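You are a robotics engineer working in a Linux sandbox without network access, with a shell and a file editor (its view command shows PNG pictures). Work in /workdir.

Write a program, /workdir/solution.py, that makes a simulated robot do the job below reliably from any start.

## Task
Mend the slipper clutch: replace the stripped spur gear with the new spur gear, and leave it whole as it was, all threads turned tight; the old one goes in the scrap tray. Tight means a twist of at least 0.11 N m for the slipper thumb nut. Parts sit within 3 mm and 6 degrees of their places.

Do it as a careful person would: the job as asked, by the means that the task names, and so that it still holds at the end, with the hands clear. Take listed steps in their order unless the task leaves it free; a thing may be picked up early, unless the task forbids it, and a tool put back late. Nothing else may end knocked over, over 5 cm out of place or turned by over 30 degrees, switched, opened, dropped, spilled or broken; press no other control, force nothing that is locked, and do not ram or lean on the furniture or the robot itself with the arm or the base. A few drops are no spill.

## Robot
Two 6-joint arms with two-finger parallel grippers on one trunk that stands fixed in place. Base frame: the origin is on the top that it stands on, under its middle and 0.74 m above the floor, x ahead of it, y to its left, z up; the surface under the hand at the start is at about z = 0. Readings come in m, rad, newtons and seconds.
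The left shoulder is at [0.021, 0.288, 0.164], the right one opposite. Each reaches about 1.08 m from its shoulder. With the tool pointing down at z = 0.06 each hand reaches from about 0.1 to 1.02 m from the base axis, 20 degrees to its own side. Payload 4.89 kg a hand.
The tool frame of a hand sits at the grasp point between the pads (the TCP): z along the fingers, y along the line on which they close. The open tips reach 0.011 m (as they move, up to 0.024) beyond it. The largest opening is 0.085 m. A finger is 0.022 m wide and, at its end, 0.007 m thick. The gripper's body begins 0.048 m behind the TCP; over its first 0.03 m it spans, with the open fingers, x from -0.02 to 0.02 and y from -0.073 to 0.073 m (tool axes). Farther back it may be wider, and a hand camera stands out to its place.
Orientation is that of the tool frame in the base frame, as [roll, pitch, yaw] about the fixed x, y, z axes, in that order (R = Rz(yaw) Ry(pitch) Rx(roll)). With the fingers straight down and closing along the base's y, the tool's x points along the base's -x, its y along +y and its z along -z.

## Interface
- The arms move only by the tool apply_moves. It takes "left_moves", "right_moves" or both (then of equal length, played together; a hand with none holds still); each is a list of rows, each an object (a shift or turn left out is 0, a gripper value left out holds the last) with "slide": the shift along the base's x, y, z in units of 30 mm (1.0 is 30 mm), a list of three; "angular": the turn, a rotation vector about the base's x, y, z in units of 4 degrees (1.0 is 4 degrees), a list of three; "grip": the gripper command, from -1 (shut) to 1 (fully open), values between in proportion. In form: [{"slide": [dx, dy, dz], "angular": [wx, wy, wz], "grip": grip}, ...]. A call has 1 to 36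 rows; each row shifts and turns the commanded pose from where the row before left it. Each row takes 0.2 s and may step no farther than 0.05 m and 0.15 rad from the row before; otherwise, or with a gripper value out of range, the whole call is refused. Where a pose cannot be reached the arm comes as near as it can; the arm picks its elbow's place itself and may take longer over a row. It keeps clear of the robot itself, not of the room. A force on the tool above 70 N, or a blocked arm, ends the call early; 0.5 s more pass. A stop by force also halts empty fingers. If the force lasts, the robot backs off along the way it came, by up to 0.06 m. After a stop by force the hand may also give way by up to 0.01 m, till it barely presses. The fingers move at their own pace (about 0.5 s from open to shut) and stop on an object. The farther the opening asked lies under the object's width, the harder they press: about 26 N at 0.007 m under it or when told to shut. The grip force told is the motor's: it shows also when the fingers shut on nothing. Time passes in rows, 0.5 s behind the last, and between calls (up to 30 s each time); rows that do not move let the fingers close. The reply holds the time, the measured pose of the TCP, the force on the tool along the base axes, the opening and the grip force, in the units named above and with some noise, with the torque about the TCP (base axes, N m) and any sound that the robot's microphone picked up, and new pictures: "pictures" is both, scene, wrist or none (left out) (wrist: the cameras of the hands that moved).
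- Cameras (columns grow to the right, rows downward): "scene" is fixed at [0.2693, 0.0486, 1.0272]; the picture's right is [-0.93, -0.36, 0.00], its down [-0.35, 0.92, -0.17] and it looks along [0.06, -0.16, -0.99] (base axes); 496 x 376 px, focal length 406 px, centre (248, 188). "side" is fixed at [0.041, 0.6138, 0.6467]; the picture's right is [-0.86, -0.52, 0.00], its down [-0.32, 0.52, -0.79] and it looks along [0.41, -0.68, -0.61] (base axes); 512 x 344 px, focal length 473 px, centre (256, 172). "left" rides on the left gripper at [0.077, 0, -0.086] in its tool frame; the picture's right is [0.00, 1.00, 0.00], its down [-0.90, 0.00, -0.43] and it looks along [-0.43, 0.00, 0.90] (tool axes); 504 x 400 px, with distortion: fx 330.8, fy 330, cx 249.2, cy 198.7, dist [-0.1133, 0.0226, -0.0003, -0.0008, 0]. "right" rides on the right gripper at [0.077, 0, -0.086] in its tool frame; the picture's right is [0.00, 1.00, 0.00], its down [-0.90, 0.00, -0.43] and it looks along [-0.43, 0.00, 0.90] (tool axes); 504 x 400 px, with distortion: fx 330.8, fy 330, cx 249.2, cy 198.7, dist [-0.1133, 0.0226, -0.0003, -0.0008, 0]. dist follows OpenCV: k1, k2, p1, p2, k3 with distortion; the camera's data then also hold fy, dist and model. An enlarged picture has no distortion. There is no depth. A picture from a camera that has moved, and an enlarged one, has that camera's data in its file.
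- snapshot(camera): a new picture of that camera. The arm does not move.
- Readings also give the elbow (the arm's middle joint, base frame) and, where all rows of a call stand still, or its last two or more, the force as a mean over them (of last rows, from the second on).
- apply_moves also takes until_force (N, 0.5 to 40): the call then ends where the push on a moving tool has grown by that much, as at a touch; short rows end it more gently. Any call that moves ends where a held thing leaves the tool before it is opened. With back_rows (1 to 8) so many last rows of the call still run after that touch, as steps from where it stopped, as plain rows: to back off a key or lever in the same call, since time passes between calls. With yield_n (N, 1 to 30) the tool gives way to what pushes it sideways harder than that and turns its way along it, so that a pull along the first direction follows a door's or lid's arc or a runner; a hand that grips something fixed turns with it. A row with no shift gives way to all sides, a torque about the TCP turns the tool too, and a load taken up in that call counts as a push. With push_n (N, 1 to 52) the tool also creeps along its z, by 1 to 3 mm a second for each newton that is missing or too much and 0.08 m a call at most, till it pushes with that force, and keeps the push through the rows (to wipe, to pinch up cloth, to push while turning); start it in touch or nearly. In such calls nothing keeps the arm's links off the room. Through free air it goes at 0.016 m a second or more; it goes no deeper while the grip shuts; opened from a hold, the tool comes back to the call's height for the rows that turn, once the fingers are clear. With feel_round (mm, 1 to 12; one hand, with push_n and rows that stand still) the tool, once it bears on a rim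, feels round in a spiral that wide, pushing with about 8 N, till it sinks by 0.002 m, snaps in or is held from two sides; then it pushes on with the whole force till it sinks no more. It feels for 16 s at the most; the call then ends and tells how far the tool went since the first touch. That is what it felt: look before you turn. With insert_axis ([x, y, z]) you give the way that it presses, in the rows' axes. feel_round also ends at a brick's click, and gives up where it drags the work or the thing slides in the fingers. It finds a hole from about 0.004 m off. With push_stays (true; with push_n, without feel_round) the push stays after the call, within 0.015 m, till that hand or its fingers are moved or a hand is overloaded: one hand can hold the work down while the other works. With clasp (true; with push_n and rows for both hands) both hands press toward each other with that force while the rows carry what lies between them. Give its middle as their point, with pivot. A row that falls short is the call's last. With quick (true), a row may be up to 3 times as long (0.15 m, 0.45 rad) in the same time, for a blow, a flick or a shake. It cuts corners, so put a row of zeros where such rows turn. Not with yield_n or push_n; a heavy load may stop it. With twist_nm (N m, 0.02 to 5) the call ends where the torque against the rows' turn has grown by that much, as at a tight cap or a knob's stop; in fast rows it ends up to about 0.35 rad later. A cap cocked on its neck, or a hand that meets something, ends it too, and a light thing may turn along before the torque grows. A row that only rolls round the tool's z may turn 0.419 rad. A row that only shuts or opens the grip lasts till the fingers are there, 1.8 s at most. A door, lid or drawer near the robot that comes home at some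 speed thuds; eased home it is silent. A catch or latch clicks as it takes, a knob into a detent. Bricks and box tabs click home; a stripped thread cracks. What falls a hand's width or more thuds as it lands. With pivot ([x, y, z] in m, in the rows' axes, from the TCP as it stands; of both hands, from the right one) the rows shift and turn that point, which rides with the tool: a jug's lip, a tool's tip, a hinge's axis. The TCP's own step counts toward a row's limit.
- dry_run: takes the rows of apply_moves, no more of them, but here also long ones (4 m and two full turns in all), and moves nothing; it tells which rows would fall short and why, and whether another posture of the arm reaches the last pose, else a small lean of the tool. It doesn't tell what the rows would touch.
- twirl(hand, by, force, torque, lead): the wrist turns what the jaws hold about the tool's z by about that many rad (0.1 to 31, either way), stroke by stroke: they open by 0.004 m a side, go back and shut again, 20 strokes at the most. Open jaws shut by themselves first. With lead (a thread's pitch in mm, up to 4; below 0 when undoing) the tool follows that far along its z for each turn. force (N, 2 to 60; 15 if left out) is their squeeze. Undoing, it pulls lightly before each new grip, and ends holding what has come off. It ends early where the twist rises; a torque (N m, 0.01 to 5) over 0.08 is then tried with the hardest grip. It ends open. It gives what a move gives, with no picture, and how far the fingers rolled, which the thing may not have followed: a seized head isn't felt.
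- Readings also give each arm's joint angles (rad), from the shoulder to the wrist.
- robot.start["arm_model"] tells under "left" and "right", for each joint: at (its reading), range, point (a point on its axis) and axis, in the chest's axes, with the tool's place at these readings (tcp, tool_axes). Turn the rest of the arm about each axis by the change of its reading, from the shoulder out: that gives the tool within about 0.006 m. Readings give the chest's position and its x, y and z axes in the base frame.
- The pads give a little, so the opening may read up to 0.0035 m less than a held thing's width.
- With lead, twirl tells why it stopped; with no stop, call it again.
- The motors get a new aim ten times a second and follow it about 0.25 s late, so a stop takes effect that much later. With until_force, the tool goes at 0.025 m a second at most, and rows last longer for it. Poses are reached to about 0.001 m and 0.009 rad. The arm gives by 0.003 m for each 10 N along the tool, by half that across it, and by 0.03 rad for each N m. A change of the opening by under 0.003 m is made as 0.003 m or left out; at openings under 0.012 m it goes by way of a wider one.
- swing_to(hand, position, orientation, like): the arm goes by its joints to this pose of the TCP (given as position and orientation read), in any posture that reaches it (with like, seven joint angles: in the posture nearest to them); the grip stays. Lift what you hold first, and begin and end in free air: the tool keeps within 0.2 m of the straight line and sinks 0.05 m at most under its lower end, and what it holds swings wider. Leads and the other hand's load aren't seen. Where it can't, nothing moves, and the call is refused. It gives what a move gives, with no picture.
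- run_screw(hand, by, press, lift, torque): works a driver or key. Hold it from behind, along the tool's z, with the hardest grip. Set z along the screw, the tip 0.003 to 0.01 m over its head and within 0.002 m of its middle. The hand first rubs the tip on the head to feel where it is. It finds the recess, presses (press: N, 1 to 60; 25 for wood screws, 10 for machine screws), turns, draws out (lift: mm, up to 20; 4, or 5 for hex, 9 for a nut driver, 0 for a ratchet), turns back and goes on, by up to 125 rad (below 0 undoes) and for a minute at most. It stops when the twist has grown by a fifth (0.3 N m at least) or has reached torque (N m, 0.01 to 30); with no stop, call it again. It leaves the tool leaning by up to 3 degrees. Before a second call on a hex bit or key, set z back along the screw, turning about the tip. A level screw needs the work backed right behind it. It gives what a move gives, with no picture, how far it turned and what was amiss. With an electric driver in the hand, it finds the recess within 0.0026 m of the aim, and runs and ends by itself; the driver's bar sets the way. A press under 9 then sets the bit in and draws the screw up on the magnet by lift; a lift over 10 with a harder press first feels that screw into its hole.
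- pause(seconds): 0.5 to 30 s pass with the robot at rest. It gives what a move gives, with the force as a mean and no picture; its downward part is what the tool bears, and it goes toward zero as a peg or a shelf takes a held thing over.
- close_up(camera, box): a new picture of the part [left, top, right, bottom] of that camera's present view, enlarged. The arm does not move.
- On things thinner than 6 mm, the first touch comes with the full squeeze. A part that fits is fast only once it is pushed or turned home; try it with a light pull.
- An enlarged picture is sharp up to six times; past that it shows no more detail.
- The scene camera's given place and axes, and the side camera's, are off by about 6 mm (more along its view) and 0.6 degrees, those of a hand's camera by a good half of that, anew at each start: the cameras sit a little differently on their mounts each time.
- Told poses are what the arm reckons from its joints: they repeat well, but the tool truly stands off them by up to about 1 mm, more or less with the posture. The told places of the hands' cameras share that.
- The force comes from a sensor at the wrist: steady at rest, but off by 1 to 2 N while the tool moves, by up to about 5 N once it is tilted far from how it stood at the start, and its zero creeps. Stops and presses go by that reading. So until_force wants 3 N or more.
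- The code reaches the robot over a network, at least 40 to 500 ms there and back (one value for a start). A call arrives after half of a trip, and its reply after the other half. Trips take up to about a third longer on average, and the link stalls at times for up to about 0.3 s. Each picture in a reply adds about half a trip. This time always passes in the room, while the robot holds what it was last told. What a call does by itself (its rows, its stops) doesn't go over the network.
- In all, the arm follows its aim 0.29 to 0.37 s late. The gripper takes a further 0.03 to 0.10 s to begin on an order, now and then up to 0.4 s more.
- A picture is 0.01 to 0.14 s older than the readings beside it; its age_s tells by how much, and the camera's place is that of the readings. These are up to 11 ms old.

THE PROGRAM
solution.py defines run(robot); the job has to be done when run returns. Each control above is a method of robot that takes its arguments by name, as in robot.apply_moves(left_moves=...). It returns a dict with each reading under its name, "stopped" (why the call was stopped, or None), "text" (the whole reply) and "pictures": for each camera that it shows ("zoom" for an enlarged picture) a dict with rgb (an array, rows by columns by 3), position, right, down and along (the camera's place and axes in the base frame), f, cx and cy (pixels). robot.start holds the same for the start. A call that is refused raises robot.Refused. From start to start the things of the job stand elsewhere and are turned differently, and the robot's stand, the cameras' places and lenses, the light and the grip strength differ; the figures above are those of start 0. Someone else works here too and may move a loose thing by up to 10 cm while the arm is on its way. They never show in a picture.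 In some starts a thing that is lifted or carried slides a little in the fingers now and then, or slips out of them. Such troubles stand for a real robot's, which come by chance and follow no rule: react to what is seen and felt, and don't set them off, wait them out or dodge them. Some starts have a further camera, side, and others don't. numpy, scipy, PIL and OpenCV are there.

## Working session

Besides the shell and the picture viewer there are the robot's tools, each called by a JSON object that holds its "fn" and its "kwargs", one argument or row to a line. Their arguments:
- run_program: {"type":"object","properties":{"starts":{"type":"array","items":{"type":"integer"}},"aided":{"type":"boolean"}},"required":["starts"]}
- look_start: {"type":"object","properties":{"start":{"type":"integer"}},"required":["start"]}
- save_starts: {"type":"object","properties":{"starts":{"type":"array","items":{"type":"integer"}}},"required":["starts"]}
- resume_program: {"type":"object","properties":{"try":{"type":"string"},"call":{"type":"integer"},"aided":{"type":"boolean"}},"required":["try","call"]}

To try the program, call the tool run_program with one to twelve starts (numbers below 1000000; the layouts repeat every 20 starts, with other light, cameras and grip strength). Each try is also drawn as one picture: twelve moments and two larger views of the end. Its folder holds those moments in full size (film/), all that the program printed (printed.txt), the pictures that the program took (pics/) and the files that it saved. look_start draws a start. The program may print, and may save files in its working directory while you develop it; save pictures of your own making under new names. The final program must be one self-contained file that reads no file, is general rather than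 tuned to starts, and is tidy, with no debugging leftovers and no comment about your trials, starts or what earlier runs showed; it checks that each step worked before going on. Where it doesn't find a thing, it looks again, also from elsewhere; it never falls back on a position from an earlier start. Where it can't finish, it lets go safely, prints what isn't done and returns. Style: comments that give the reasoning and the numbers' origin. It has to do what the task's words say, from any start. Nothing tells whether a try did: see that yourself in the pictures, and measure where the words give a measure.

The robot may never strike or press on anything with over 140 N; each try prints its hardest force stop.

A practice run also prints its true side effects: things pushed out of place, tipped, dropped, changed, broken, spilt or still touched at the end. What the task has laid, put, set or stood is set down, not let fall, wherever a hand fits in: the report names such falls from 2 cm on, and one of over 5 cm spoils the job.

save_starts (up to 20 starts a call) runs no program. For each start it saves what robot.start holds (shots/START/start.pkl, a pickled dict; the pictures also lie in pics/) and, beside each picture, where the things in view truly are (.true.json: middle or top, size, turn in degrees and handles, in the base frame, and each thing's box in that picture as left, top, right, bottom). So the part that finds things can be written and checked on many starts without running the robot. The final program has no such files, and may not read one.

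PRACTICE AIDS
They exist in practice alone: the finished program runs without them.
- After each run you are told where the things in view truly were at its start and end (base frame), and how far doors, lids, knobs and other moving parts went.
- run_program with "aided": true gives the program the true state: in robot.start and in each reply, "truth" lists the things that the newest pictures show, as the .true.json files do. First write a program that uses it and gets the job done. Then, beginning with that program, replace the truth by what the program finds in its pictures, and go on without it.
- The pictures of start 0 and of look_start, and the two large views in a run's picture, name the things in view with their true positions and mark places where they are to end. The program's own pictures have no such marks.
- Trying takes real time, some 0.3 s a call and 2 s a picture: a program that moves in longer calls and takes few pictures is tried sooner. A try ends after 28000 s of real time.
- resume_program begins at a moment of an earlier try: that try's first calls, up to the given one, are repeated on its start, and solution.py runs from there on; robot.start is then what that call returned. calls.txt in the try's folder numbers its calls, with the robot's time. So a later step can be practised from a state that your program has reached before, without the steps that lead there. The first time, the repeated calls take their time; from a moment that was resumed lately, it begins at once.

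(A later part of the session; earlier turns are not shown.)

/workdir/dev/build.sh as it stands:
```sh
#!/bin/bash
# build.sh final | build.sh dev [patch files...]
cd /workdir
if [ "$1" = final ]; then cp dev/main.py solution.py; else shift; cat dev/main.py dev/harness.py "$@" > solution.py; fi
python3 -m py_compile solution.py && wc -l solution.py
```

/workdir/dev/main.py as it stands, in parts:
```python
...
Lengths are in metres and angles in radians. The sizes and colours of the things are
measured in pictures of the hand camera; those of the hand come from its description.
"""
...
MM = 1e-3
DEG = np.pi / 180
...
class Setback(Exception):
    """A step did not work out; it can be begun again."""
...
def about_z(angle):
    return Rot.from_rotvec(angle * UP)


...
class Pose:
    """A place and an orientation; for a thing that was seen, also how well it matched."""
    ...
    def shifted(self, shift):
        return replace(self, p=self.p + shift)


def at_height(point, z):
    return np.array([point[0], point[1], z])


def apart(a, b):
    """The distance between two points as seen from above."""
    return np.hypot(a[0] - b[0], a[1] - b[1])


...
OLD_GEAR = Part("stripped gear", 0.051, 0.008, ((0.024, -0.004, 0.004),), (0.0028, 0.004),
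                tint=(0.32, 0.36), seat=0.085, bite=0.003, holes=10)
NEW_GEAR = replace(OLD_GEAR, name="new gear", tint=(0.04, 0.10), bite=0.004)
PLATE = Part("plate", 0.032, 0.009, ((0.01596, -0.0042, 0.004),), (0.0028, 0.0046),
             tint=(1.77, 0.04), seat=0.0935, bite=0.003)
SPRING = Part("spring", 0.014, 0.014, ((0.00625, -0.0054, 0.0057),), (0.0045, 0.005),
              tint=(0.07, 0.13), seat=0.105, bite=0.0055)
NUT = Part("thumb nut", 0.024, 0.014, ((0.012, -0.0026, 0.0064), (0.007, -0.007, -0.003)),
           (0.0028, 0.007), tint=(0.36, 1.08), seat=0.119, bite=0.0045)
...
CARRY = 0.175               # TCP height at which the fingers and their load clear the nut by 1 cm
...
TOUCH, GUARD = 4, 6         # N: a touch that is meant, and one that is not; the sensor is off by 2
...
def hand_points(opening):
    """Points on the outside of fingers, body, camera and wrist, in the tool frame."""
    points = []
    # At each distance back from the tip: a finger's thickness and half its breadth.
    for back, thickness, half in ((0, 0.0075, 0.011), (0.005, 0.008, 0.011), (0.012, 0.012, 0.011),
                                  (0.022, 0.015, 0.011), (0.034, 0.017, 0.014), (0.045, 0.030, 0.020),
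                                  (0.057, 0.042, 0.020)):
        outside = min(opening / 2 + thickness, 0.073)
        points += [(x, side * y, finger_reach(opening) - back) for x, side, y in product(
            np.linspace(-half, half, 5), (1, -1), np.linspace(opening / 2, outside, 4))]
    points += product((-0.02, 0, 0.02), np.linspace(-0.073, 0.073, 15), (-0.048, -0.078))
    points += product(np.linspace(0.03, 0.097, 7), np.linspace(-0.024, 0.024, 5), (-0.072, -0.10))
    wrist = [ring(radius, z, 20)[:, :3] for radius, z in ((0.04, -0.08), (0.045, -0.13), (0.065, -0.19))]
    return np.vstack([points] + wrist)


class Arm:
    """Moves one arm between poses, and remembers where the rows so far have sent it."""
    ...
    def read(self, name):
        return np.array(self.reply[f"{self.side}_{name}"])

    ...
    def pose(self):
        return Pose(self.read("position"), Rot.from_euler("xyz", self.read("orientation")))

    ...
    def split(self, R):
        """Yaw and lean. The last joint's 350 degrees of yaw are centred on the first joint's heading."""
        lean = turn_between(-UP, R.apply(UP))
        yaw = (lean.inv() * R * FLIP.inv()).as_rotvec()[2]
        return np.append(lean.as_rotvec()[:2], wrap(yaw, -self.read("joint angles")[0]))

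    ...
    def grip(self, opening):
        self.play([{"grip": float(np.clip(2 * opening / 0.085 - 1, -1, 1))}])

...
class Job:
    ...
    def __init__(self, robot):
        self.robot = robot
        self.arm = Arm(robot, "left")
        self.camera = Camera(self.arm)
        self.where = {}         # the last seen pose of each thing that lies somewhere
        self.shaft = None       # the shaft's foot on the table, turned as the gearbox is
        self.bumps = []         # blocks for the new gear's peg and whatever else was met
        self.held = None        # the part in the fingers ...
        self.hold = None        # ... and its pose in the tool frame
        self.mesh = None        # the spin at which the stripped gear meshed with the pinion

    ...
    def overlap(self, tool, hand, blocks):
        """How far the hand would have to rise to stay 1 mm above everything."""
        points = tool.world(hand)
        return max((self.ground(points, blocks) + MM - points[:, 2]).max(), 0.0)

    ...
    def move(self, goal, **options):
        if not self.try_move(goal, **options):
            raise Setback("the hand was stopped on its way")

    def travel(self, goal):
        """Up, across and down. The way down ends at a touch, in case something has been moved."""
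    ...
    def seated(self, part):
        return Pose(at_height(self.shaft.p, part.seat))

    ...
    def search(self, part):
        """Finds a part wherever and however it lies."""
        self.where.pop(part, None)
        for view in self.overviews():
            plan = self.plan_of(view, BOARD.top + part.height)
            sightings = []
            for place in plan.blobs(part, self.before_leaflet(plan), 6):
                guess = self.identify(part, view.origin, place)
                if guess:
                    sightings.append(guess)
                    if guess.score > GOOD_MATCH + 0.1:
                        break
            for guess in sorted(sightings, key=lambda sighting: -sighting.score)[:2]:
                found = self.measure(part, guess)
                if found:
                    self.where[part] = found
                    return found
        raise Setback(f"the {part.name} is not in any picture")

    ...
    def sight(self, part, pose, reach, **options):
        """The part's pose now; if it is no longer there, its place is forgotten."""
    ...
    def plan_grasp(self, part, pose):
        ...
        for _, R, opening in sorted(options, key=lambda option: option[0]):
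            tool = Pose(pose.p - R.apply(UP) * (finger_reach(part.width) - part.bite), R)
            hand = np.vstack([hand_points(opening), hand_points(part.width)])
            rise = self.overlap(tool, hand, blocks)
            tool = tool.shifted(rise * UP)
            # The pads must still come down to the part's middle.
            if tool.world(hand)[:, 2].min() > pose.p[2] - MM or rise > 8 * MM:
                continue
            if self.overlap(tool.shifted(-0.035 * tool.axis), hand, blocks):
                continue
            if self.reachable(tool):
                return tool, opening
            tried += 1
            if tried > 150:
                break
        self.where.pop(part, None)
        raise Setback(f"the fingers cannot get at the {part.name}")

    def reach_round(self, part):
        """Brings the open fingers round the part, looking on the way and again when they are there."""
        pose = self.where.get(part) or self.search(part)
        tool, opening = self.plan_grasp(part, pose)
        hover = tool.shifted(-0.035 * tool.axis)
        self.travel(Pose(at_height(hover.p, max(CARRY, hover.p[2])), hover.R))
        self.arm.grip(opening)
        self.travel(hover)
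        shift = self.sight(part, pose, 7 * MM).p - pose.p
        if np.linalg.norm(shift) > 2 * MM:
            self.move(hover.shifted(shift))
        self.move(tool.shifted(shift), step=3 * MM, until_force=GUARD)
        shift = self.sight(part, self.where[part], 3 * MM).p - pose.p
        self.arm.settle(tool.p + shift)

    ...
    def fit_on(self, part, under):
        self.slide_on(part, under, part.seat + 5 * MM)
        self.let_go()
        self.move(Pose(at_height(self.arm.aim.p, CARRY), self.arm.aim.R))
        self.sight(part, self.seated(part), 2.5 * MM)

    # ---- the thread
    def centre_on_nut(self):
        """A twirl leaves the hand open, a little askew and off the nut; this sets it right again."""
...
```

View /workdir/runs/014_start25/film.png

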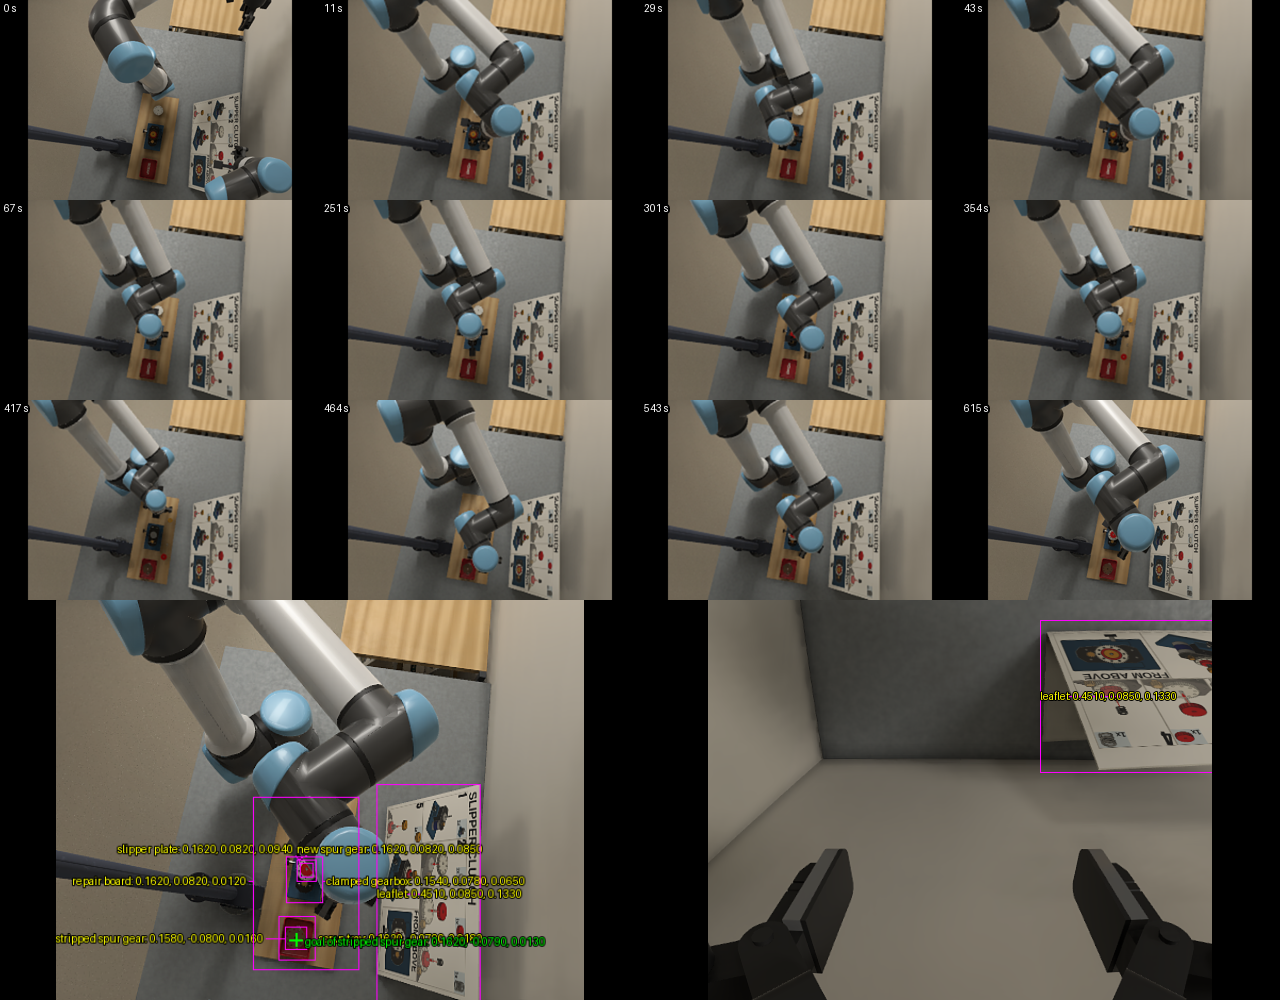

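```bash
cd /workdir && sed -n 232,237p runs/014_start25/calls.txt | cut -c1-400; python3 - <<'EOF'
s=open('dev/main.py').read()
def rep(a,b,n=1):
    global s
    assert s.count(a)==n,(a,s.count(a))
    s=s.replace(a,b)
rep('''    points += product((-0.02, 0, 0.02), np.linspace(-0.073, 0.073, 15), (-0.048, -0.078))
    points += product(np.linspace(0.03, 0.097, 7), np.linspace(-0.024, 0.024, 5), (-0.072, -0.10))
''','''    # The undersides are sampled every 5 mm, so that the shaft cannot slip between the points.
    points += product(np.linspace(-0.02, 0.02, 9), np.linspace(-0.075, 0.075, 31), [-0.048])
    points += product(np.linspace(0.025, 0.1, 16), np.linspace(-0.0275, 0.0275, 12), [-0.07])
    points += product((-0.02, 0.02), np.linspace(-0.075, 0.075, 11), [-0.078])
    points += product([0.1], np.linspace(-0.025, 0.025, 5), [-0.1])
''')
rep('''        self.held = None        # the part in the fingers ...
''','''        self.balked = []        # grasps on the way to which the hand met something
        self.held = None        # the part in the fingers ...
''')
rep('''            if self.overlap(tool.shifted(-0.035 * tool.axis), hand, blocks):
                continue
''','''            if self.overlap(tool.shifted(-0.035 * tool.axis), hand, blocks):
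                continue
            if any(apart(tool.p, other.p) < 5 * MM and (other.R.inv() * R).magnitude() < 20 * DEG
                   for other in self.balked):
                continue
''')
rep('''        self.where.pop(part, None)
        raise Setback(f"the fingers cannot get at the {part.name}")
''','''        self.where.pop(part, None)
        self.balked.clear()
        raise Setback(f"the fingers cannot get at the {part.name}")
''')
rep('''        self.travel(hover)
        shift = self.sight(part, pose, 7 * MM).p - pose.p
        if np.linalg.norm(shift) > 2 * MM:
            self.move(hover.shifted(shift))
        self.move(tool.shifted(shift), step=3 * MM, until_force=GUARD)
''','''        self.balked.append(tool)  # stays if the hand does not get there
        self.travel(hover)
        shift = self.sight(part, pose, 7 * MM).p - pose.p
        if np.linalg.norm(shift) > 2 * MM:
            self.move(hover.shifted(shift))
        self.move(tool.shifted(shift), step=3 * MM, until_force=GUARD)
        self.balked.pop()
''')
rep('''        self.move(Pose(at_height(self.arm.aim.p, CARRY), self.arm.aim.R))
        self.sight(NUT, self.seated(NUT), 2.5 * MM)
''','''        if self.centre_on_nut() > 2 * MM:
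            raise Setback("the thumb nut is stiff but not home")
''')
open('dev/main.py','w').write(s)
EOF
cat > dev/p_drop.py <<'EOF'

def patch(job):
    """Lets one or two parts fall during carrying moves; which ones depends on the start picture."""
    import zlib
    rng = np.random.default_rng(zlib.crc32(job.robot.start['pictures']['scene']['rgb'].tobytes()))
    # (part, number of the carrying move)
    parts = [NUT, SPRING, PLATE, OLD_GEAR, NEW_GEAR]
    plan = {}
    for i in rng.choice(5, NDROP, replace=False):
        plan[parts[i]] = int(rng.integers(1, 4 if parts[i] in (OLD_GEAR, NEW_GEAR) else 9))
    print('PLAN', {p.name: n for p, n in plan.items()})
    go = Arm.go
    def go2(self, goal, step=0.03, **o):
        p = job.held
        if self is job.arm and p in plan and np.linalg.norm(goal.p - self.aim.p) > 0.02:
            plan[p] -= 1
            if plan[p] < 0:
                del plan[p]
                f = rng.uniform(0.15, 0.9)
                a, b = self.split(self.aim.R), self.split(goal.R); m = a + f * (b - a)
                mid = Pose(self.aim.p + f * (goal.p - self.aim.p), Rot.from_rotvec(m * [1, 1, 0]) * about_z(m[2]))
                go(self, mid, step, **o)
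                print('DROP', p.name, 'at', np.round((self.pose.p - job.shaft.p) / MM), 'call', job.robot.n)
                self.grip(p.width + 0.004); self.grip(0)
                return False
        return go(self, goal, step, **o)
    Arm.go = go2
NDROP = 2
EOF
dev/build.sh dev dev/p_drop.py
```

```text
232 523.0 s apply_moves
233 523.2 s close_up
234 526.8 s apply_moves
235 528.7 s apply_moves
236 529.0 s dry_run
237 530.0 s apply_moves
1336 solution.py
```

{"fn": "run_program", "kwargs": {
  "starts": [25,24,20,21,26,27,28,29],
  "aided": true
}}

```text
start 25: the program ran to its end; ended at 424 s after 172 calls; force stops 0; side effects: none; picture: runs/015_start25/film.png
truly, at the start (base frame, m): new spur gear middle [0.162, 0.217, 0.02], turned -90.0 degrees; slipper plate middle [0.162, 0.082, 0.093], turned -90.0 degrees; slipper spring middle [0.162, 0.082, 0.105], turned -90.0 degrees; slipper thumb nut middle [0.162, 0.082, 0.119], turned -90.0 degrees; stripped spur gear middle [0.162, 0.082, 0.085], turned -90.0 degrees; scrap tray top [0.162, -0.078, 0.013], turned -90.0 degrees; leaflet middle [0.451, 0.085, 0.133], turned -86.0 degrees; clamped gearbox middle [0.154, 0.078, 0.065], turned -90.0 degrees; scrap tray middle [0.162, -0.078, 0.018], turned -90.0 degrees; repair board middle [0.162, 0.082, 0.012], turned -90.0 degrees
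truly, at the end (base frame, m): new spur gear middle [0.162, 0.217, 0.02], turned -90.0 degrees; slipper plate middle [0.162, 0.082, 0.094], turned -90.0 degrees; slipper spring middle [0.162, 0.082, 0.105], turned -90.0 degrees; slipper thumb nut middle [0.232, 0.16, 0.016], turned 91.0 degrees; stripped spur gear middle [0.162, 0.082, 0.085], turned -90.0 degrees; scrap tray top [0.162, -0.078, 0.013], turned -90.0 degrees; clamped gearbox middle [0.154, 0.078, 0.065], turned -90.0 degrees; leaflet middle [0.451, 0.085, 0.133], turned -86.0 degrees; repair board middle [0.162, 0.082, 0.012], turned -90.0 degrees; scrap tray middle [0.162, -0.078, 0.018], turned -90.0 degrees
PLAN {'stripped gear': 3, 'thumb nut': 2}
DROP thumb nut at [ 70.  94. 162.] call 73
taking off the thumb nut: the thumb nut slipped out of the fingers
taking off the thumb nut: the fingers cannot get at the thumb nut
taking off the thumb nut: the fingers cannot get at the thumb nut
taking off the thumb nut: the fingers cannot get at the thumb nut
taking off the thumb nut: the fingers cannot get at the thumb nut
taking off the thumb nut: the fingers cannot get at the thumb nut
taking off the thumb nut: the fingers cannot get at the thumb nut
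Not done: taking off the thumb nut; taking off the spring; taking off the plate; putting the stripped gear in the tray; fitting the new gear; fitting the plate; fitting the spring; screwing on the thumb nut; tightening the thumb nut; checking the tray
END t=424 calls=172 cpu=33

start 24: the program ran to its end; ended at 615 s after 241 calls; force stops 0; side effects: spur old was dropped, not set down; picture: runs/015_start24/film.png
truly, at the start (base frame, m): new spur gear middle [0.162, 0.117, 0.02], turned -90.0 degrees; slipper plate middle [0.162, -0.018, 0.093], turned -90.0 degrees; slipper thumb nut middle [0.162, -0.018, 0.119], turned -90.0 degrees; stripped spur gear middle [0.162, -0.018, 0.085], turned -90.0 degrees; scrap tray top [0.162, -0.178, 0.013], turned -90.0 degrees; leaflet middle [0.435, 0.084, 0.133], turned -103.0 degrees
truly, at the end (base frame, m): new spur gear middle [0.162, 0.117, 0.02], turned -90.0 degrees; slipper plate middle [0.227, 0.169, 0.014], turned -90.0 degrees; slipper spring middle [0.216, -0.056, 0.016], turned -32.0 degrees; slipper thumb nut middle [0.231, 0.093, 0.016], turned -90.0 degrees; stripped spur gear middle [0.276, -0.062, 0.01], turned 139.0 degrees; scrap tray top [0.162, -0.178, 0.013], turned -90.0 degrees; leaflet middle [0.435, 0.084, 0.133], turned -103.0 degrees; clamped gearbox middle [0.154, -0.022, 0.065], turned -90.0 degrees; repair board middle [0.162, -0.018, 0.012], turned -90.0 degrees; scrap tray middle [0.162, -0.178, 0.018], turned -90.0 degrees
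PLAN {'stripped gear': 1, 'plate': 7}
DROP stripped gear at [ -0. -19. 175.] call 142
putting the stripped gear in the tray: the stripped gear slipped out of the fingers
putting the stripped gear in the tray: the fingers cannot get at the stripped gear
putting the stripped gear in the tray: the fingers cannot get at the stripped gear
putting the stripped gear in the tray: the fingers cannot get at the stripped gear
putting the stripped gear in the tray: the fingers cannot get at the stripped gear
putting the stripped gear in the tray: the fingers cannot get at the stripped gear
putting the stripped gear in the tray: the fingers cannot get at the stripped gear
Not done: putting the stripped gear in the tray; fitting the new gear; fitting the plate; fitting the spring; screwing on the thumb nut; tightening the thumb nut; checking the tray
END t=615 calls=241 cpu=90

start 20: the program ran to its end; ended at 923 s after 380 calls; force stops 0; side effects: none; picture: runs/015_start20/film.png
truly, at the start (base frame, m): new spur gear middle [0.262, 0.117, 0.02], turned -90.0 degrees; slipper plate middle [0.262, -0.018, 0.093], turned -90.0 degrees; slipper thumb nut middle [0.262, -0.018, 0.119], turned -90.0 degrees; stripped spur gear middle [0.262, -0.018, 0.085], turned -90.0 degrees; scrap tray top [0.262, -0.178, 0.013], turned -90.0 degrees; leaflet middle [0.517, 0.057, 0.133], turned -88.0 degrees; clamped gearbox middle [0.254, -0.022, 0.065], turned -90.0 degrees
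truly, at the end (base frame, m): new spur gear middle [0.261, -0.017, 0.085], turned -18.0 degrees; slipper plate middle [0.261, -0.017, 0.093], turned -90.0 degrees; slipper thumb nut middle [0.261, -0.017, 0.119], turned 146.0 degrees; stripped spur gear middle [0.258, -0.177, 0.016], turned 0.0 degrees; scrap tray top [0.262, -0.177, 0.013], turned -90.0 degrees; clamped gearbox middle [0.253, -0.021, 0.065], turned -90.0 degrees; leaflet middle [0.517, 0.057, 0.133], turned -88.0 degrees; repair board middle [0.262, -0.018, 0.012], turned -90.0 degrees; scrap tray middle [0.262, -0.177, 0.018], turned -90.0 degrees
PLAN {'new gear': 1, 'thumb nut': 3}
DROP new gear at [  0. 136. 181.] call 171
fitting the new gear: the new gear slipped out of the fingers
DROP thumb nut at [ 72. 112. 122.] call 285
screwing on the thumb nut: the thumb nut slipped out of the fingers
The clutch is mended.
END t=923 calls=380 cpu=21

start 21: the program ran to its end; ended at 590 s after 236 calls; force stops 0; side effects: none; picture: runs/015_start21/film.png
truly, at the start (base frame, m): new spur gear middle [0.212, 0.117, 0.02], turned -90.0 degrees; slipper plate middle [0.212, -0.018, 0.093], turned -90.0 degrees; slipper spring middle [0.212, -0.018, 0.105], turned -90.0 degrees; slipper thumb nut middle [0.212, -0.018, 0.119], turned -90.0 degrees; stripped spur gear middle [0.212, -0.018, 0.085], turned -90.0 degrees; scrap tray top [0.212, -0.178, 0.013], turned -90.0 degrees; leaflet middle [0.473, -0.027, 0.133], turned -96.0 degrees; scrap tray middle [0.212, -0.178, 0.018], turned -90.0 degrees
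truly, at the end (base frame, m): new spur gear middle [0.212, 0.117, 0.02], turned -90.0 degrees; slipper plate middle [0.28, 0.166, 0.014], turned -90.0 degrees; slipper spring middle [0.287, -0.053, 0.016], turned 0.0 degrees; slipper thumb nut middle [0.284, 0.09, 0.016], turned 89.0 degrees; stripped spur gear middle [0.157, 0.083, 0.013], turned -90.0 degrees; scrap tray top [0.212, -0.178, 0.013], turned -90.0 degrees; clamped gearbox middle [0.204, -0.022, 0.065], turned -90.0 degrees; repair board middle [0.212, -0.018, 0.012], turned -90.0 degrees; leaflet middle [0.473, -0.027, 0.133], turned -96.0 degrees
PLAN {'thumb nut': 4, 'new gear': 3}
putting the stripped gear in the tray: the hand was stopped on its way
putting the stripped gear in the tray: the hand was stopped on its way
putting the stripped gear in the tray: the hand was stopped on its way
putting the stripped gear in the tray: the hand was stopped on its way
putting the stripped gear in the tray: the hand was stopped on its way
putting the stripped gear in the tray: the hand was stopped on its way
putting the stripped gear in the tray: the hand was stopped on its way
Not done: putting the stripped gear in the tray; fitting the new gear; fitting the plate; fitting the spring; screwing on the thumb nut; tightening the thumb nut; checking the tray
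END t=590 calls=236 cpu=11

start 26: the program ran to its end; ended at 542 s after 239 calls; force stops 0; side effects: none; picture: runs/015_start26/film.png
truly, at the start (base frame, m): new spur gear middle [0.162, 0.167, 0.02], turned -90.0 degrees; slipper plate middle [0.162, 0.032, 0.093], turned -90.0 degrees; slipper thumb nut middle [0.162, 0.032, 0.119], turned -90.0 degrees; stripped spur gear middle [0.162, 0.032, 0.085], turned -90.0 degrees; scrap tray top [0.162, -0.128, 0.013], turned -90.0 degrees; leaflet middle [0.425, 0.037, 0.133], turned -84.0 degrees; clamped gearbox middle [0.154, 0.028, 0.065], turned -90.0 degrees; scrap tray middle [0.162, -0.128, 0.018], turned -90.0 degrees
truly, at the end (base frame, m): new spur gear middle [0.162, 0.167, 0.02], turned -90.0 degrees; slipper plate middle [0.129, 0.125, 0.014], turned -90.0 degrees; slipper thumb nut middle [0.231, 0.143, 0.016], turned 91.0 degrees; stripped spur gear middle [0.218, 0.208, 0.013], turned -90.0 degrees; scrap tray top [0.162, -0.128, 0.013], turned -90.0 degrees; clamped gearbox middle [0.154, 0.028, 0.065], turned -90.0 degrees; leaflet middle [0.425, 0.037, 0.133], turned -84.0 degrees; repair board middle [0.162, 0.032, 0.012], turned -90.0 degrees
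PLAN {'thumb nut': 3, 'new gear': 2}
putting the stripped gear in the tray: the hand was stopped on its way
putting the stripped gear in the tray: the hand was stopped on its way
putting the stripped gear in the tray: the hand was stopped on its way
putting the stripped gear in the tray: the hand was stopped on its way
putting the stripped gear in the tray: the hand was stopped on its way
putting the stripped gear in the tray: the hand was stopped on its way
putting the stripped gear in the tray: the hand was stopped on its way
Not done: putting the stripped gear in the tray; fitting the new gear; fitting the plate; fitting the spring; screwing on the thumb nut; tightening the thumb nut; checking the tray
END t=542 calls=239 cpu=11

start 27: the program ran to its end; ended at 1111 s after 521 calls; force stops 0; side effects: none; picture: runs/015_start27/film.png
truly, at the start (base frame, m): new spur gear middle [0.262, 0.117, 0.02], turned -90.0 degrees; slipper plate middle [0.262, -0.018, 0.093], turned -90.0 degrees; slipper spring middle [0.262, -0.018, 0.105], turned -90.0 degrees; slipper thumb nut middle [0.262, -0.018, 0.119], turned -90.0 degrees; stripped spur gear middle [0.262, -0.018, 0.085], turned -90.0 degrees; scrap tray top [0.262, -0.178, 0.013], turned -90.0 degrees; leaflet middle [0.547, 0.012, 0.133], turned -94.0 degrees; scrap tray middle [0.262, -0.178, 0.018], turned -90.0 degrees
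truly, at the end (base frame, m): new spur gear middle [0.262, 0.117, 0.02], turned -90.0 degrees; slipper plate middle [0.262, -0.018, 0.094], turned -90.0 degrees; slipper spring middle [0.224, 0.493, 0.007], turned 112.0 degrees; slipper thumb nut middle [0.189, 0.09, 0.016], turned 89.0 degrees; stripped spur gear middle [0.262, -0.018, 0.085], turned -90.0 degrees; scrap tray top [0.262, -0.178, 0.013], turned -90.0 degrees; clamped gearbox middle [0.254, -0.022, 0.065], turned -90.0 degrees; repair board middle [0.262, -0.018, 0.012], turned -90.0 degrees; scrap tray middle [0.262, -0.178, 0.018], turned -90.0 degrees
PLAN {'thumb nut': 7, 'spring': 1}
DROP spring at [  6.  21. 191.] call 91
taking off the spring: the spring slipped out of the fingers
taking off the spring: the spring is not in any picture
taking off the spring: the fingers cannot get at the spring
taking off the spring: the fingers cannot get at the spring
taking off the spring: the fingers cannot get at the spring
taking off the spring: the spring is not in any picture
taking off the spring: the fingers cannot get at the spring
Not done: taking off the spring; taking off the plate; putting the stripped gear in the tray; fitting the new gear; fitting the plate; fitting the spring; screwing on the thumb nut; tightening the thumb nut; checking the tray
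END t=1110 calls=521 cpu=172

start 28: the program ran to its end; ended at 947 s after 401 calls; force stops 0; side effects: none; picture: runs/015_start28/film.png
truly, at the start (base frame, m): new spur gear middle [0.162, 0.167, 0.02], turned -90.0 degrees; slipper plate middle [0.162, 0.032, 0.093], turned -90.0 degrees; slipper spring middle [0.162, 0.032, 0.105], turned -90.0 degrees; slipper thumb nut middle [0.162, 0.032, 0.119], turned -90.0 degrees; stripped spur gear middle [0.162, 0.032, 0.085], turned -90.0 degrees; scrap tray top [0.162, -0.128, 0.013], turned -90.0 degrees; leaflet middle [0.411, 0.147, 0.133], turned -84.0 degrees
truly, at the end (base frame, m): new spur gear middle [0.161, 0.033, 0.085], turned -90.0 degrees; slipper plate middle [0.161, 0.033, 0.093], turned -1.0 degrees; slipper spring middle [0.162, 0.033, 0.105], turned -106.0 degrees; slipper thumb nut middle [0.161, 0.033, 0.119], turned -23.0 degrees; stripped spur gear middle [0.158, -0.127, 0.016], turned -1.0 degrees; scrap tray top [0.162, -0.127, 0.013], turned -90.0 degrees; clamped gearbox middle [0.153, 0.029, 0.065], turned -90.0 degrees; leaflet middle [0.411, 0.147, 0.133], turned -84.0 degrees; repair board middle [0.162, 0.033, 0.012], turned -90.0 degrees; scrap tray middle [0.162, -0.127, 0.018], turned -90.0 degrees
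PLAN {'plate': 4, 'thumb nut': 3}
DROP plate at [ 66. -94. 186.] call 194
fitting the plate: the plate slipped out of the fingers
DROP thumb nut at [ 69. 111. 122.] call 274
screwing on the thumb nut: the thumb nut slipped out of the fingers
screwing on the thumb nut: the thumb nut is not where it should be
The clutch is mended.
END t=947 calls=401 cpu=23

start 29: the program ran to its end; ended at 3096 s after 669 calls; force stops 1, the hardest at 70 N; side effects: none; picture: runs/015_start29/film.png
truly, at the start (base frame, m): new spur gear middle [0.262, 0.167, 0.02], turned -90.0 degrees; slipper plate middle [0.262, 0.032, 0.093], turned -90.0 degrees; slipper spring middle [0.262, 0.032, 0.105], turned -90.0 degrees; slipper thumb nut middle [0.262, 0.032, 0.119], turned -90.0 degrees; stripped spur gear middle [0.262, 0.032, 0.085], turned -90.0 degrees; scrap tray top [0.262, -0.128, 0.013], turned -90.0 degrees; leaflet middle [0.493, 0.123, 0.133], turned -93.0 degrees; scrap tray middle [0.262, -0.128, 0.018], turned -90.0 degrees
truly, at the end (base frame, m): new spur gear middle [0.263, 0.03, 0.085], turned 88.0 degrees; slipper plate middle [0.262, 0.031, 0.094], turned -93.0 degrees; slipper spring middle [0.265, 0.03, 0.105], turned -144.0 degrees; slipper thumb nut middle [0.262, 0.03, 0.119], turned -64.0 degrees; stripped spur gear middle [0.258, -0.128, 0.016], turned -9.0 degrees; scrap tray top [0.262, -0.129, 0.013], turned -90.0 degrees; clamped gearbox middle [0.255, 0.026, 0.065], turned -91.0 degrees; repair board middle [0.262, 0.031, 0.012], turned -90.0 degrees; leaflet middle [0.493, 0.123, 0.133], turned -93.0 degrees; scrap tray middle [0.262, -0.129, 0.018], turned -90.0 degrees
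PLAN {'thumb nut': 4, 'new gear': 2}
DROP new gear at [ -0.  92. 210.] call 173
fitting the new gear: the new gear slipped out of the fingers
DROP thumb nut at [-73. 110. 187.] call 294
screwing on the thumb nut: the thumb nut slipped out of the fingers
screwing on the thumb nut: the thumb nut does not go home
screwing on the thumb nut: the thumb nut does not go home
screwing on the thumb nut: the thumb nut shifted in the fingers
screwing on the thumb nut: the thumb nut does not go home
screwing on the thumb nut: the thumb nut does not go home
screwing on the thumb nut: the thumb nut does not go home
Not done: screwing on the thumb nut; tightening the thumb nut; checking the tray
END t=3096 calls=669 cpu=42
```

```bash
cd /workdir && echo 25; sed -n '/DROP/,$p' runs/015_start25/out.txt | head -14; echo 24; sed -n '/DROP/,$p' runs/015_start24/out.txt | head -16; echo 21; tail -32 runs/015_start21/out.txt | head -20; echo 26;  tail -30 runs/015_start26/out.txt | head -18; echo 27; sed -n '/DROP/,$p' runs/015_start27/out.txt | grep -v "> None" | head -40
```

```text
25
DROP thumb nut at [ 70.  94. 162.] call 73
   apply_moves #74 t=266  [0.2324, 0.1758, 0.1615] [-0.4, 0.8, 0.2] [0.01, -0.07, 0.06] None ['heard: thud']
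taking off the thumb nut: the thumb nut slipped out of the fingers
  identify #80 t=275 thumb nut -> [70.6 78.1 15.4] tilt 0 yaw -0 sc 0.80 | err [ 1.2 -0.2 -0.6] tilt 0
  measure #91 t=289 thumb nut -> [70.3 78.  17.2] tilt 0 yaw 0 sc 0.73 | err [ 1.  -0.2  1.2] tilt 0
taking off the thumb nut: the fingers cannot get at the thumb nut
  identify #96 t=301 thumb nut -> [70.6 77.7 15.2] tilt 1 yaw -0 sc 0.82 | err [ 1.2 -0.5 -0.8] tilt 0
  measure #107 t=314 thumb nut -> [70.1 78.  16.9] tilt 0 yaw 0 sc 0.72 | err [ 0.7 -0.2  0.9] tilt 0
taking off the thumb nut: the fingers cannot get at the thumb nut
  identify #112 t=327 thumb nut -> [70.9 78.1 15. ] tilt 0 yaw -0 sc 0.82 | err [ 1.5 -0.1 -1. ] tilt 0
  measure #123 t=340 thumb nut -> [70.2 78.  17.4] tilt 0 yaw -0 sc 0.70 | err [ 0.9 -0.3  1.4] tilt 0
taking off the thumb nut: the fingers cannot get at the thumb nut
  identify #128 t=353 thumb nut -> [70.8 77.7 15.3] tilt 1 yaw -0 sc 0.82 | err [ 1.4 -0.5 -0.7] tilt 0
  measure #139 t=366 thumb nut -> [70.2 78.  17.1] tilt 0 yaw -0 sc 0.66 | err [ 0.8 -0.2  1.1] tilt 0
24
DROP stripped gear at [ -0. -19. 175.] call 142
putting the stripped gear in the tray: the stripped gear slipped out of the fingers
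  identify #149 t=416 stripped gear -> [114.5 -42.9  10.4] tilt 13 yaw -4 sc 0.75 | err [0.3 0.9 0.4] tilt 167
  measure #160 t=431 stripped gear -> [114.3 -43.9   9.2] tilt 13 yaw -4 sc 0.59 | err [ 0.2 -0.1 -0.8] tilt 167
putting the stripped gear in the tray: the fingers cannot get at the stripped gear
  identify #165 t=452 stripped gear -> [114.1 -42.8  11.2] tilt 13 yaw -4 sc 0.75 | err [-0.   0.9  1.2] tilt 167
  measure #176 t=466 stripped gear -> [114.3 -43.9   9. ] tilt 13 yaw -4 sc 0.58 | err [ 0.1 -0.2 -1. ] tilt 167
putting the stripped gear in the tray: the fingers cannot get at the stripped gear
  identify #181 t=488 stripped gear -> [114.1 -43.   10.7] tilt 13 yaw -4 sc 0.76 | err [-0.1  0.8  0.7] tilt 167
  measure #192 t=502 stripped gear -> [114.1 -43.9   9.5] tilt 13 yaw -4 sc 0.62 | err [-0.  -0.2 -0.5] tilt 167
putting the stripped gear in the tray: the fingers cannot get at the stripped gear
  identify #197 t=523 stripped gear -> [114.3 -42.7  10.4] tilt 13 yaw -4 sc 0.75 | err [0.1 1.  0.4] tilt 167
  measure #208 t=537 stripped gear -> [114.2 -44.    9.1] tilt 13 yaw -4 sc 0.63 | err [ 0.  -0.3 -0.9] tilt 167
putting the stripped gear in the tray: the fingers cannot get at the stripped gear
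  identify #213 t=550 stripped gear -> [114.  -42.7  10.6] tilt 13 yaw -4 sc 0.74 | err [-0.2  1.   0.6] tilt 167
  measure #224 t=563 stripped gear -> [114.4 -43.9   9.4] tilt 13 yaw -4 sc 0.59 | err [ 0.2 -0.2 -0.6] tilt 167
21
  see #48 t=64 thumb nut -> [ -0.1   0.  119. ] tilt 0 yaw 0 sc 0.87 | err [ 0.4 -0.1  0. ] tilt 0
   twirl #53 t=134 -15.882 [0.2119, -0.0176, 0.1392] [0.3, -0.2, -0.6] [0.04, 0.03, 0.0] None 
  centre_on_nut #59 t=140  -> 0.0014
   twirl #60 t=214 -15.708 [0.2122, -0.0178, 0.1421] [0.7, -0.5, -1.6] [0.08, 0.09, -0.01] None 
  centre_on_nut #64 t=219  -> 0.0031
   twirl #65 t=249 -6.283 [0.212, -0.0175, 0.1462] [-0.2, -0.2, -1.4] [0.04, -0.04, -0.01] it has come off its thread and is still held 
  set_down #75 t=272 [ 70.5 108.6  35.4] tilt 180 yaw 90 sc 0.00 -> [ 71.7 108.   14.7] tilt 1 yaw 171 sc 0.00
  see #76 t=272 thumb nut -> [ 72.  108.3  16. ] tilt 0 yaw 0 sc 0.76 | err [0.5 0.1 0. ] tilt 0
  plan_grasp #77 t=272 spring -> [  0.    0.  123.3] tilt 180 yaw 90 sc 0.00 0.0280
  see #83 t=280 spring -> [ -0.1   0.2 105. ] tilt 0 yaw 0 sc 0.79 | err [0.5 0.1 0. ] tilt 0
  see #85 t=283 spring -> [  0.1   0.2 105. ] tilt 0 yaw 0 sc 0.80 | err [0.7 0.1 0. ] tilt 0
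  set_down #96 t=307 [ 74.3 -34.8  34.6] tilt 180 yaw 180 sc 0.00 -> [ 75.1 -34.5  16. ] tilt 0 yaw 90 sc 0.00
  see #97 t=307 spring -> [ 75.9 -34.9  16. ] tilt 0 yaw 0 sc 0.88 | err [ 1.4 -0.   0. ] tilt 0
  plan_grasp #98 t=307 plate -> [  0.    0.  113.5] tilt 180 yaw 90 sc 0.00 0.0460
  see #104 t=317 plate -> [-0.1 -0.  93.5] tilt 0 yaw 0 sc 0.71 | err [ 0.5 -0.1 -0.5] tilt 0
  see #106 t=321 plate -> [-0.3 -0.3 93.5] tilt 0 yaw 0 sc 0.67 | err [ 0.3 -0.4 -0.5] tilt 0
  set_down #120 t=347 [ 67.  183.2  33.5] tilt 180 yaw 90 sc 0.00 -> [ 67.  183.6  13.8] tilt 0 yaw 0 sc 0.00
  see #121 t=347 plate -> [ 67.5 184.   13.5] tilt 0 yaw 0 sc 0.80 | err [ 0.1 -0.2 -0.5] tilt 0
  plan_grasp #122 t=347 stripped gear -> [  0.    0.  102.4] tilt 180 yaw 90 sc 0.00 0.0650
  see #128 t=356 stripped gear -> [ 0.  -0.1 85. ] tilt 0 yaw 18 sc 0.66 | err [ 0.6 -0.2  0. ] tilt 0
26
  centre_on_nut #56 t=127  -> 0.0020
   twirl #57 t=199 -15.708 [0.1617, 0.0317, 0.1426] [-1.1, -0.2, -0.4] [0.04, -0.16, 0.0] None 
  centre_on_nut #64 t=205  -> 0.0039
   twirl #65 t=235 -6.283 [0.1615, 0.0323, 0.1484] [-0.6, -0.2, 0.0] [0.02, -0.11, 0.0] it has come off its thread and is still held 
  set_down #75 t=255 [ 69.2 110.6  35.3] tilt 180 yaw 90 sc 0.00 -> [ 68.8 110.8  16.2] tilt 0 yaw 171 sc 0.00
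  see #76 t=255 thumb nut -> [ 69.3 110.9  16. ] tilt 0 yaw 0 sc 0.77 | err [0.3 0.1 0. ] tilt 0
  plan_grasp #77 t=255 spring -> [  0.    0.  123.3] tilt 180 yaw 90 sc 0.00 0.0280
  see #83 t=263 spring -> [ -0.    0.2 105. ] tilt 0 yaw 0 sc 0.82 | err [-0.   0.4  0. ] tilt 0
  see #85 t=266 spring -> [ -0.4   0.2 105. ] tilt 0 yaw 0 sc 0.80 | err [-0.4  0.4  0. ] tilt 0
  set_down #99 t=288 [ 74.3 -97.4  33.5] tilt 180 yaw 135 sc 0.00 -> [ 75.1 -98.4  15.8] tilt 0 yaw 45 sc 0.00
  see #100 t=288 spring -> [ 76.1 -98.7  16. ] tilt 0 yaw 0 sc 0.85 | err [0.1 0.5 0. ] tilt 0
  plan_grasp #101 t=288 plate -> [  0.    0.  113.5] tilt 180 yaw 90 sc 0.00 0.0460
  see #107 t=296 plate -> [-0.3  0.1 93.5] tilt 0 yaw 0 sc 0.69 | err [-0.3  0.3 -0.5] tilt 0
  see #109 t=299 plate -> [-0.3  0.  93.5] tilt 0 yaw 0 sc 0.67 | err [-0.3  0.2 -0.5] tilt 0
  set_down #123 t=322 [-33.8  91.9  33.7] tilt 180 yaw 90 sc 0.00 -> [-34.1  92.4  13.5] tilt 0 yaw 0 sc 0.00
  see #124 t=322 plate -> [-33.3  92.7  13.5] tilt 0 yaw 0 sc 0.82 | err [-0.3 -0.1 -0.5] tilt 0
  plan_grasp #125 t=322 stripped gear -> [  0.    0.  102.4] tilt 180 yaw 90 sc 0.00 0.0650
  see #131 t=329 stripped gear -> [-0.4  0.3 85. ] tilt 0 yaw 18 sc 0.66 | err [-0.5  0.5  0. ] tilt 0
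27
DROP spring at [  6.  21. 191.] call 91
   apply_moves #92 t=318  [0.267, 0.0026, 0.1912] [0.4, 1.4, -4.1] [0.51, 0.37, 0.13] None ['heard: thud']
taking off the spring: the spring slipped out of the fingers
  identify #98 t=328 spring -> [-40.8   9.6  77.4] tilt 69 yaw 49 sc 0.44 | err [  -3.3 -502.    70.4] tilt 90
  identify #99 t=328 spring -> [-17.5 115.8  20.8] tilt 86 yaw 9 sc 0.49 | err [  19.9 -395.8   13.8] tilt 90
  identify #100 t=328 spring -> [  -1.4 -180.8   -2.5] tilt 112 yaw -99 sc 0.50 | err [  36.  -692.4   -9.5] tilt 90
  identify #101 t=328 spring -> [-16.2 -28.  107.1] tilt 91 yaw -179 sc 0.54 | err [  21.3 -539.6  100.1] tilt 90
  identify #126 t=379 spring -> [ 17.8 -40.7  55.2] tilt 82 yaw -2 sc 0.56 | err [  55.3 -552.3   48.2] tilt 90
  identify #141 t=410 spring -> [-51.7  16.9  24.9] tilt 70 yaw 49 sc 0.51 | err [ -14.3 -494.7   17.9] tilt 90
  identify #142 t=410 spring -> [-17.4 117.1  13.9] tilt 80 yaw 9 sc 0.51 | err [  20.1 -394.5    6.9] tilt 90
  identify #143 t=410 spring -> [16.2 99.7 41.6] tilt 90 yaw 175 sc 0.54 | err [  53.6 -411.9   34.6] tilt 90
  identify #168 t=459 spring -> [-50.1  11.1  30. ] tilt 87 yaw 88 sc 0.54 | err [ -12.7 -500.5   23. ] tilt 90
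taking off the spring: the spring is not in any picture
  identify #185 t=488 spring -> [-40.9   9.7  73.1] tilt 69 yaw 50 sc 0.45 | err [  -3.4 -501.9   66.1] tilt 90
  identify #186 t=488 spring -> [-14.3 116.8   0.2] tilt 80 yaw 41 sc 0.51 | err [  23.1 -394.8   -6.8] tilt 90
  identify #187 t=488 spring -> [ 18.9 118.3   2.8] tilt 88 yaw -7 sc 0.54 | err [  56.4 -393.4   -4.2] tilt 90
  identify #212 t=539 spring -> [-16.6 -40.2  56.7] tilt 92 yaw -178 sc 0.54 | err [  20.8 -551.8   49.7] tilt 90
  identify #227 t=568 spring -> [-50.6  11.   39.3] tilt 69 yaw 90 sc 0.51 | err [ -13.2 -500.6   32.3] tilt 90
  identify #228 t=568 spring -> [-17.6 116.2  15. ] tilt 80 yaw 9 sc 0.53 | err [  19.8 -395.4    8. ] tilt 90
  measure #249 t=604 spring -> [-46.3  11.6  32.6] tilt 89 yaw 40 sc 0.36 | err [  -8.9 -500.1   25.6] tilt 90
taking off the spring: the fingers cannot get at the spring
  identify #254 t=618 spring -> [-57.2  14.4  32.1] tilt 95 yaw -179 sc 0.47 | err [ -19.8 -497.2   25.1] tilt 90
  identify #255 t=618 spring -> [ 17.3 -32.4  60. ] tilt 84 yaw -1 sc 0.60 | err [  54.8 -544.    53. ] tilt 90
  measure #266 t=642 spring -> [ 15.5 -32.6  69.7] tilt 81 yaw -170 sc 0.35 | err [  53.  -544.2   62.7] tilt 90
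taking off the spring: the fingers cannot get at the spring
  identify #271 t=653 spring -> [-41.4   9.9  69.6] tilt 68 yaw 50 sc 0.44 | err [  -3.9 -501.8   62.6] tilt 90
  identify #272 t=653 spring -> [-14.7 116.7   0.4] tilt 80 yaw 40 sc 0.54 | err [  22.8 -394.9   -6.6] tilt 90
  identify #297 t=703 spring -> [-168.6  418.9  -12.6] tilt 36 yaw -116 sc 0.30 | err [-131.1  -92.7  -19.6] tilt 90
  identify #298 t=703 spring -> [ 18.3 -44.5  50.3] tilt 81 yaw -2 sc 0.56 | err [  55.8 -556.1   43.3] tilt 90
  identify #311 t=714 spring -> [-51.2  16.9  24.8] tilt 70 yaw 49 sc 0.49 | err [ -13.8 -494.7   17.8] tilt 90
  identify #312 t=714 spring -> [-17.6 115.4  15.8] tilt 80 yaw 8 sc 0.54 | err [  19.9 -396.2    8.8] tilt 90
  identify #338 t=766 spring -> [-47.4  11.3  50.9] tilt 88 yaw 91 sc 0.57 | err [ -10.  -500.3   43.9] tilt 90
  measure #349 t=782 spring -> [-46.2  11.4  32.6] tilt 89 yaw 98 sc 0.36 | err [  -8.8 -500.2   25.6] tilt 90
taking off the spring: the fingers cannot get at the spring
  identify #354 t=796 spring -> [-57.   14.4  34.6] tilt 95 yaw -179 sc 0.46 | err [ -19.6 -497.2   27.6] tilt 90
  identify #355 t=796 spring -> [-17.6 116.2  20.1] tilt 85 yaw 10 sc 0.51 | err [  19.9 -395.4   13.1] tilt 90
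  identify #356 t=796 spring -> [ 18.5 117.6   4.3] tilt 88 yaw -7 sc 0.51 | err [  55.9 -394.    -2.7] tilt 90
  identify #357 t=796 spring -> [-17.1 -33.7  56.5] tilt 91 yaw -178 sc 0.54 | err [  20.4 -545.3   49.5] tilt 90
  identify #382 t=847 spring -> [-16.8 -39.5  57.7] tilt 92 yaw -178 sc 0.53 | err [  20.7 -551.1   50.7] tilt 90
  identify #397 t=876 spring -> [-49.5   9.   45.4] tilt 70 yaw 49 sc 0.51 | err [ -12.  -502.6   38.4] tilt 90
```

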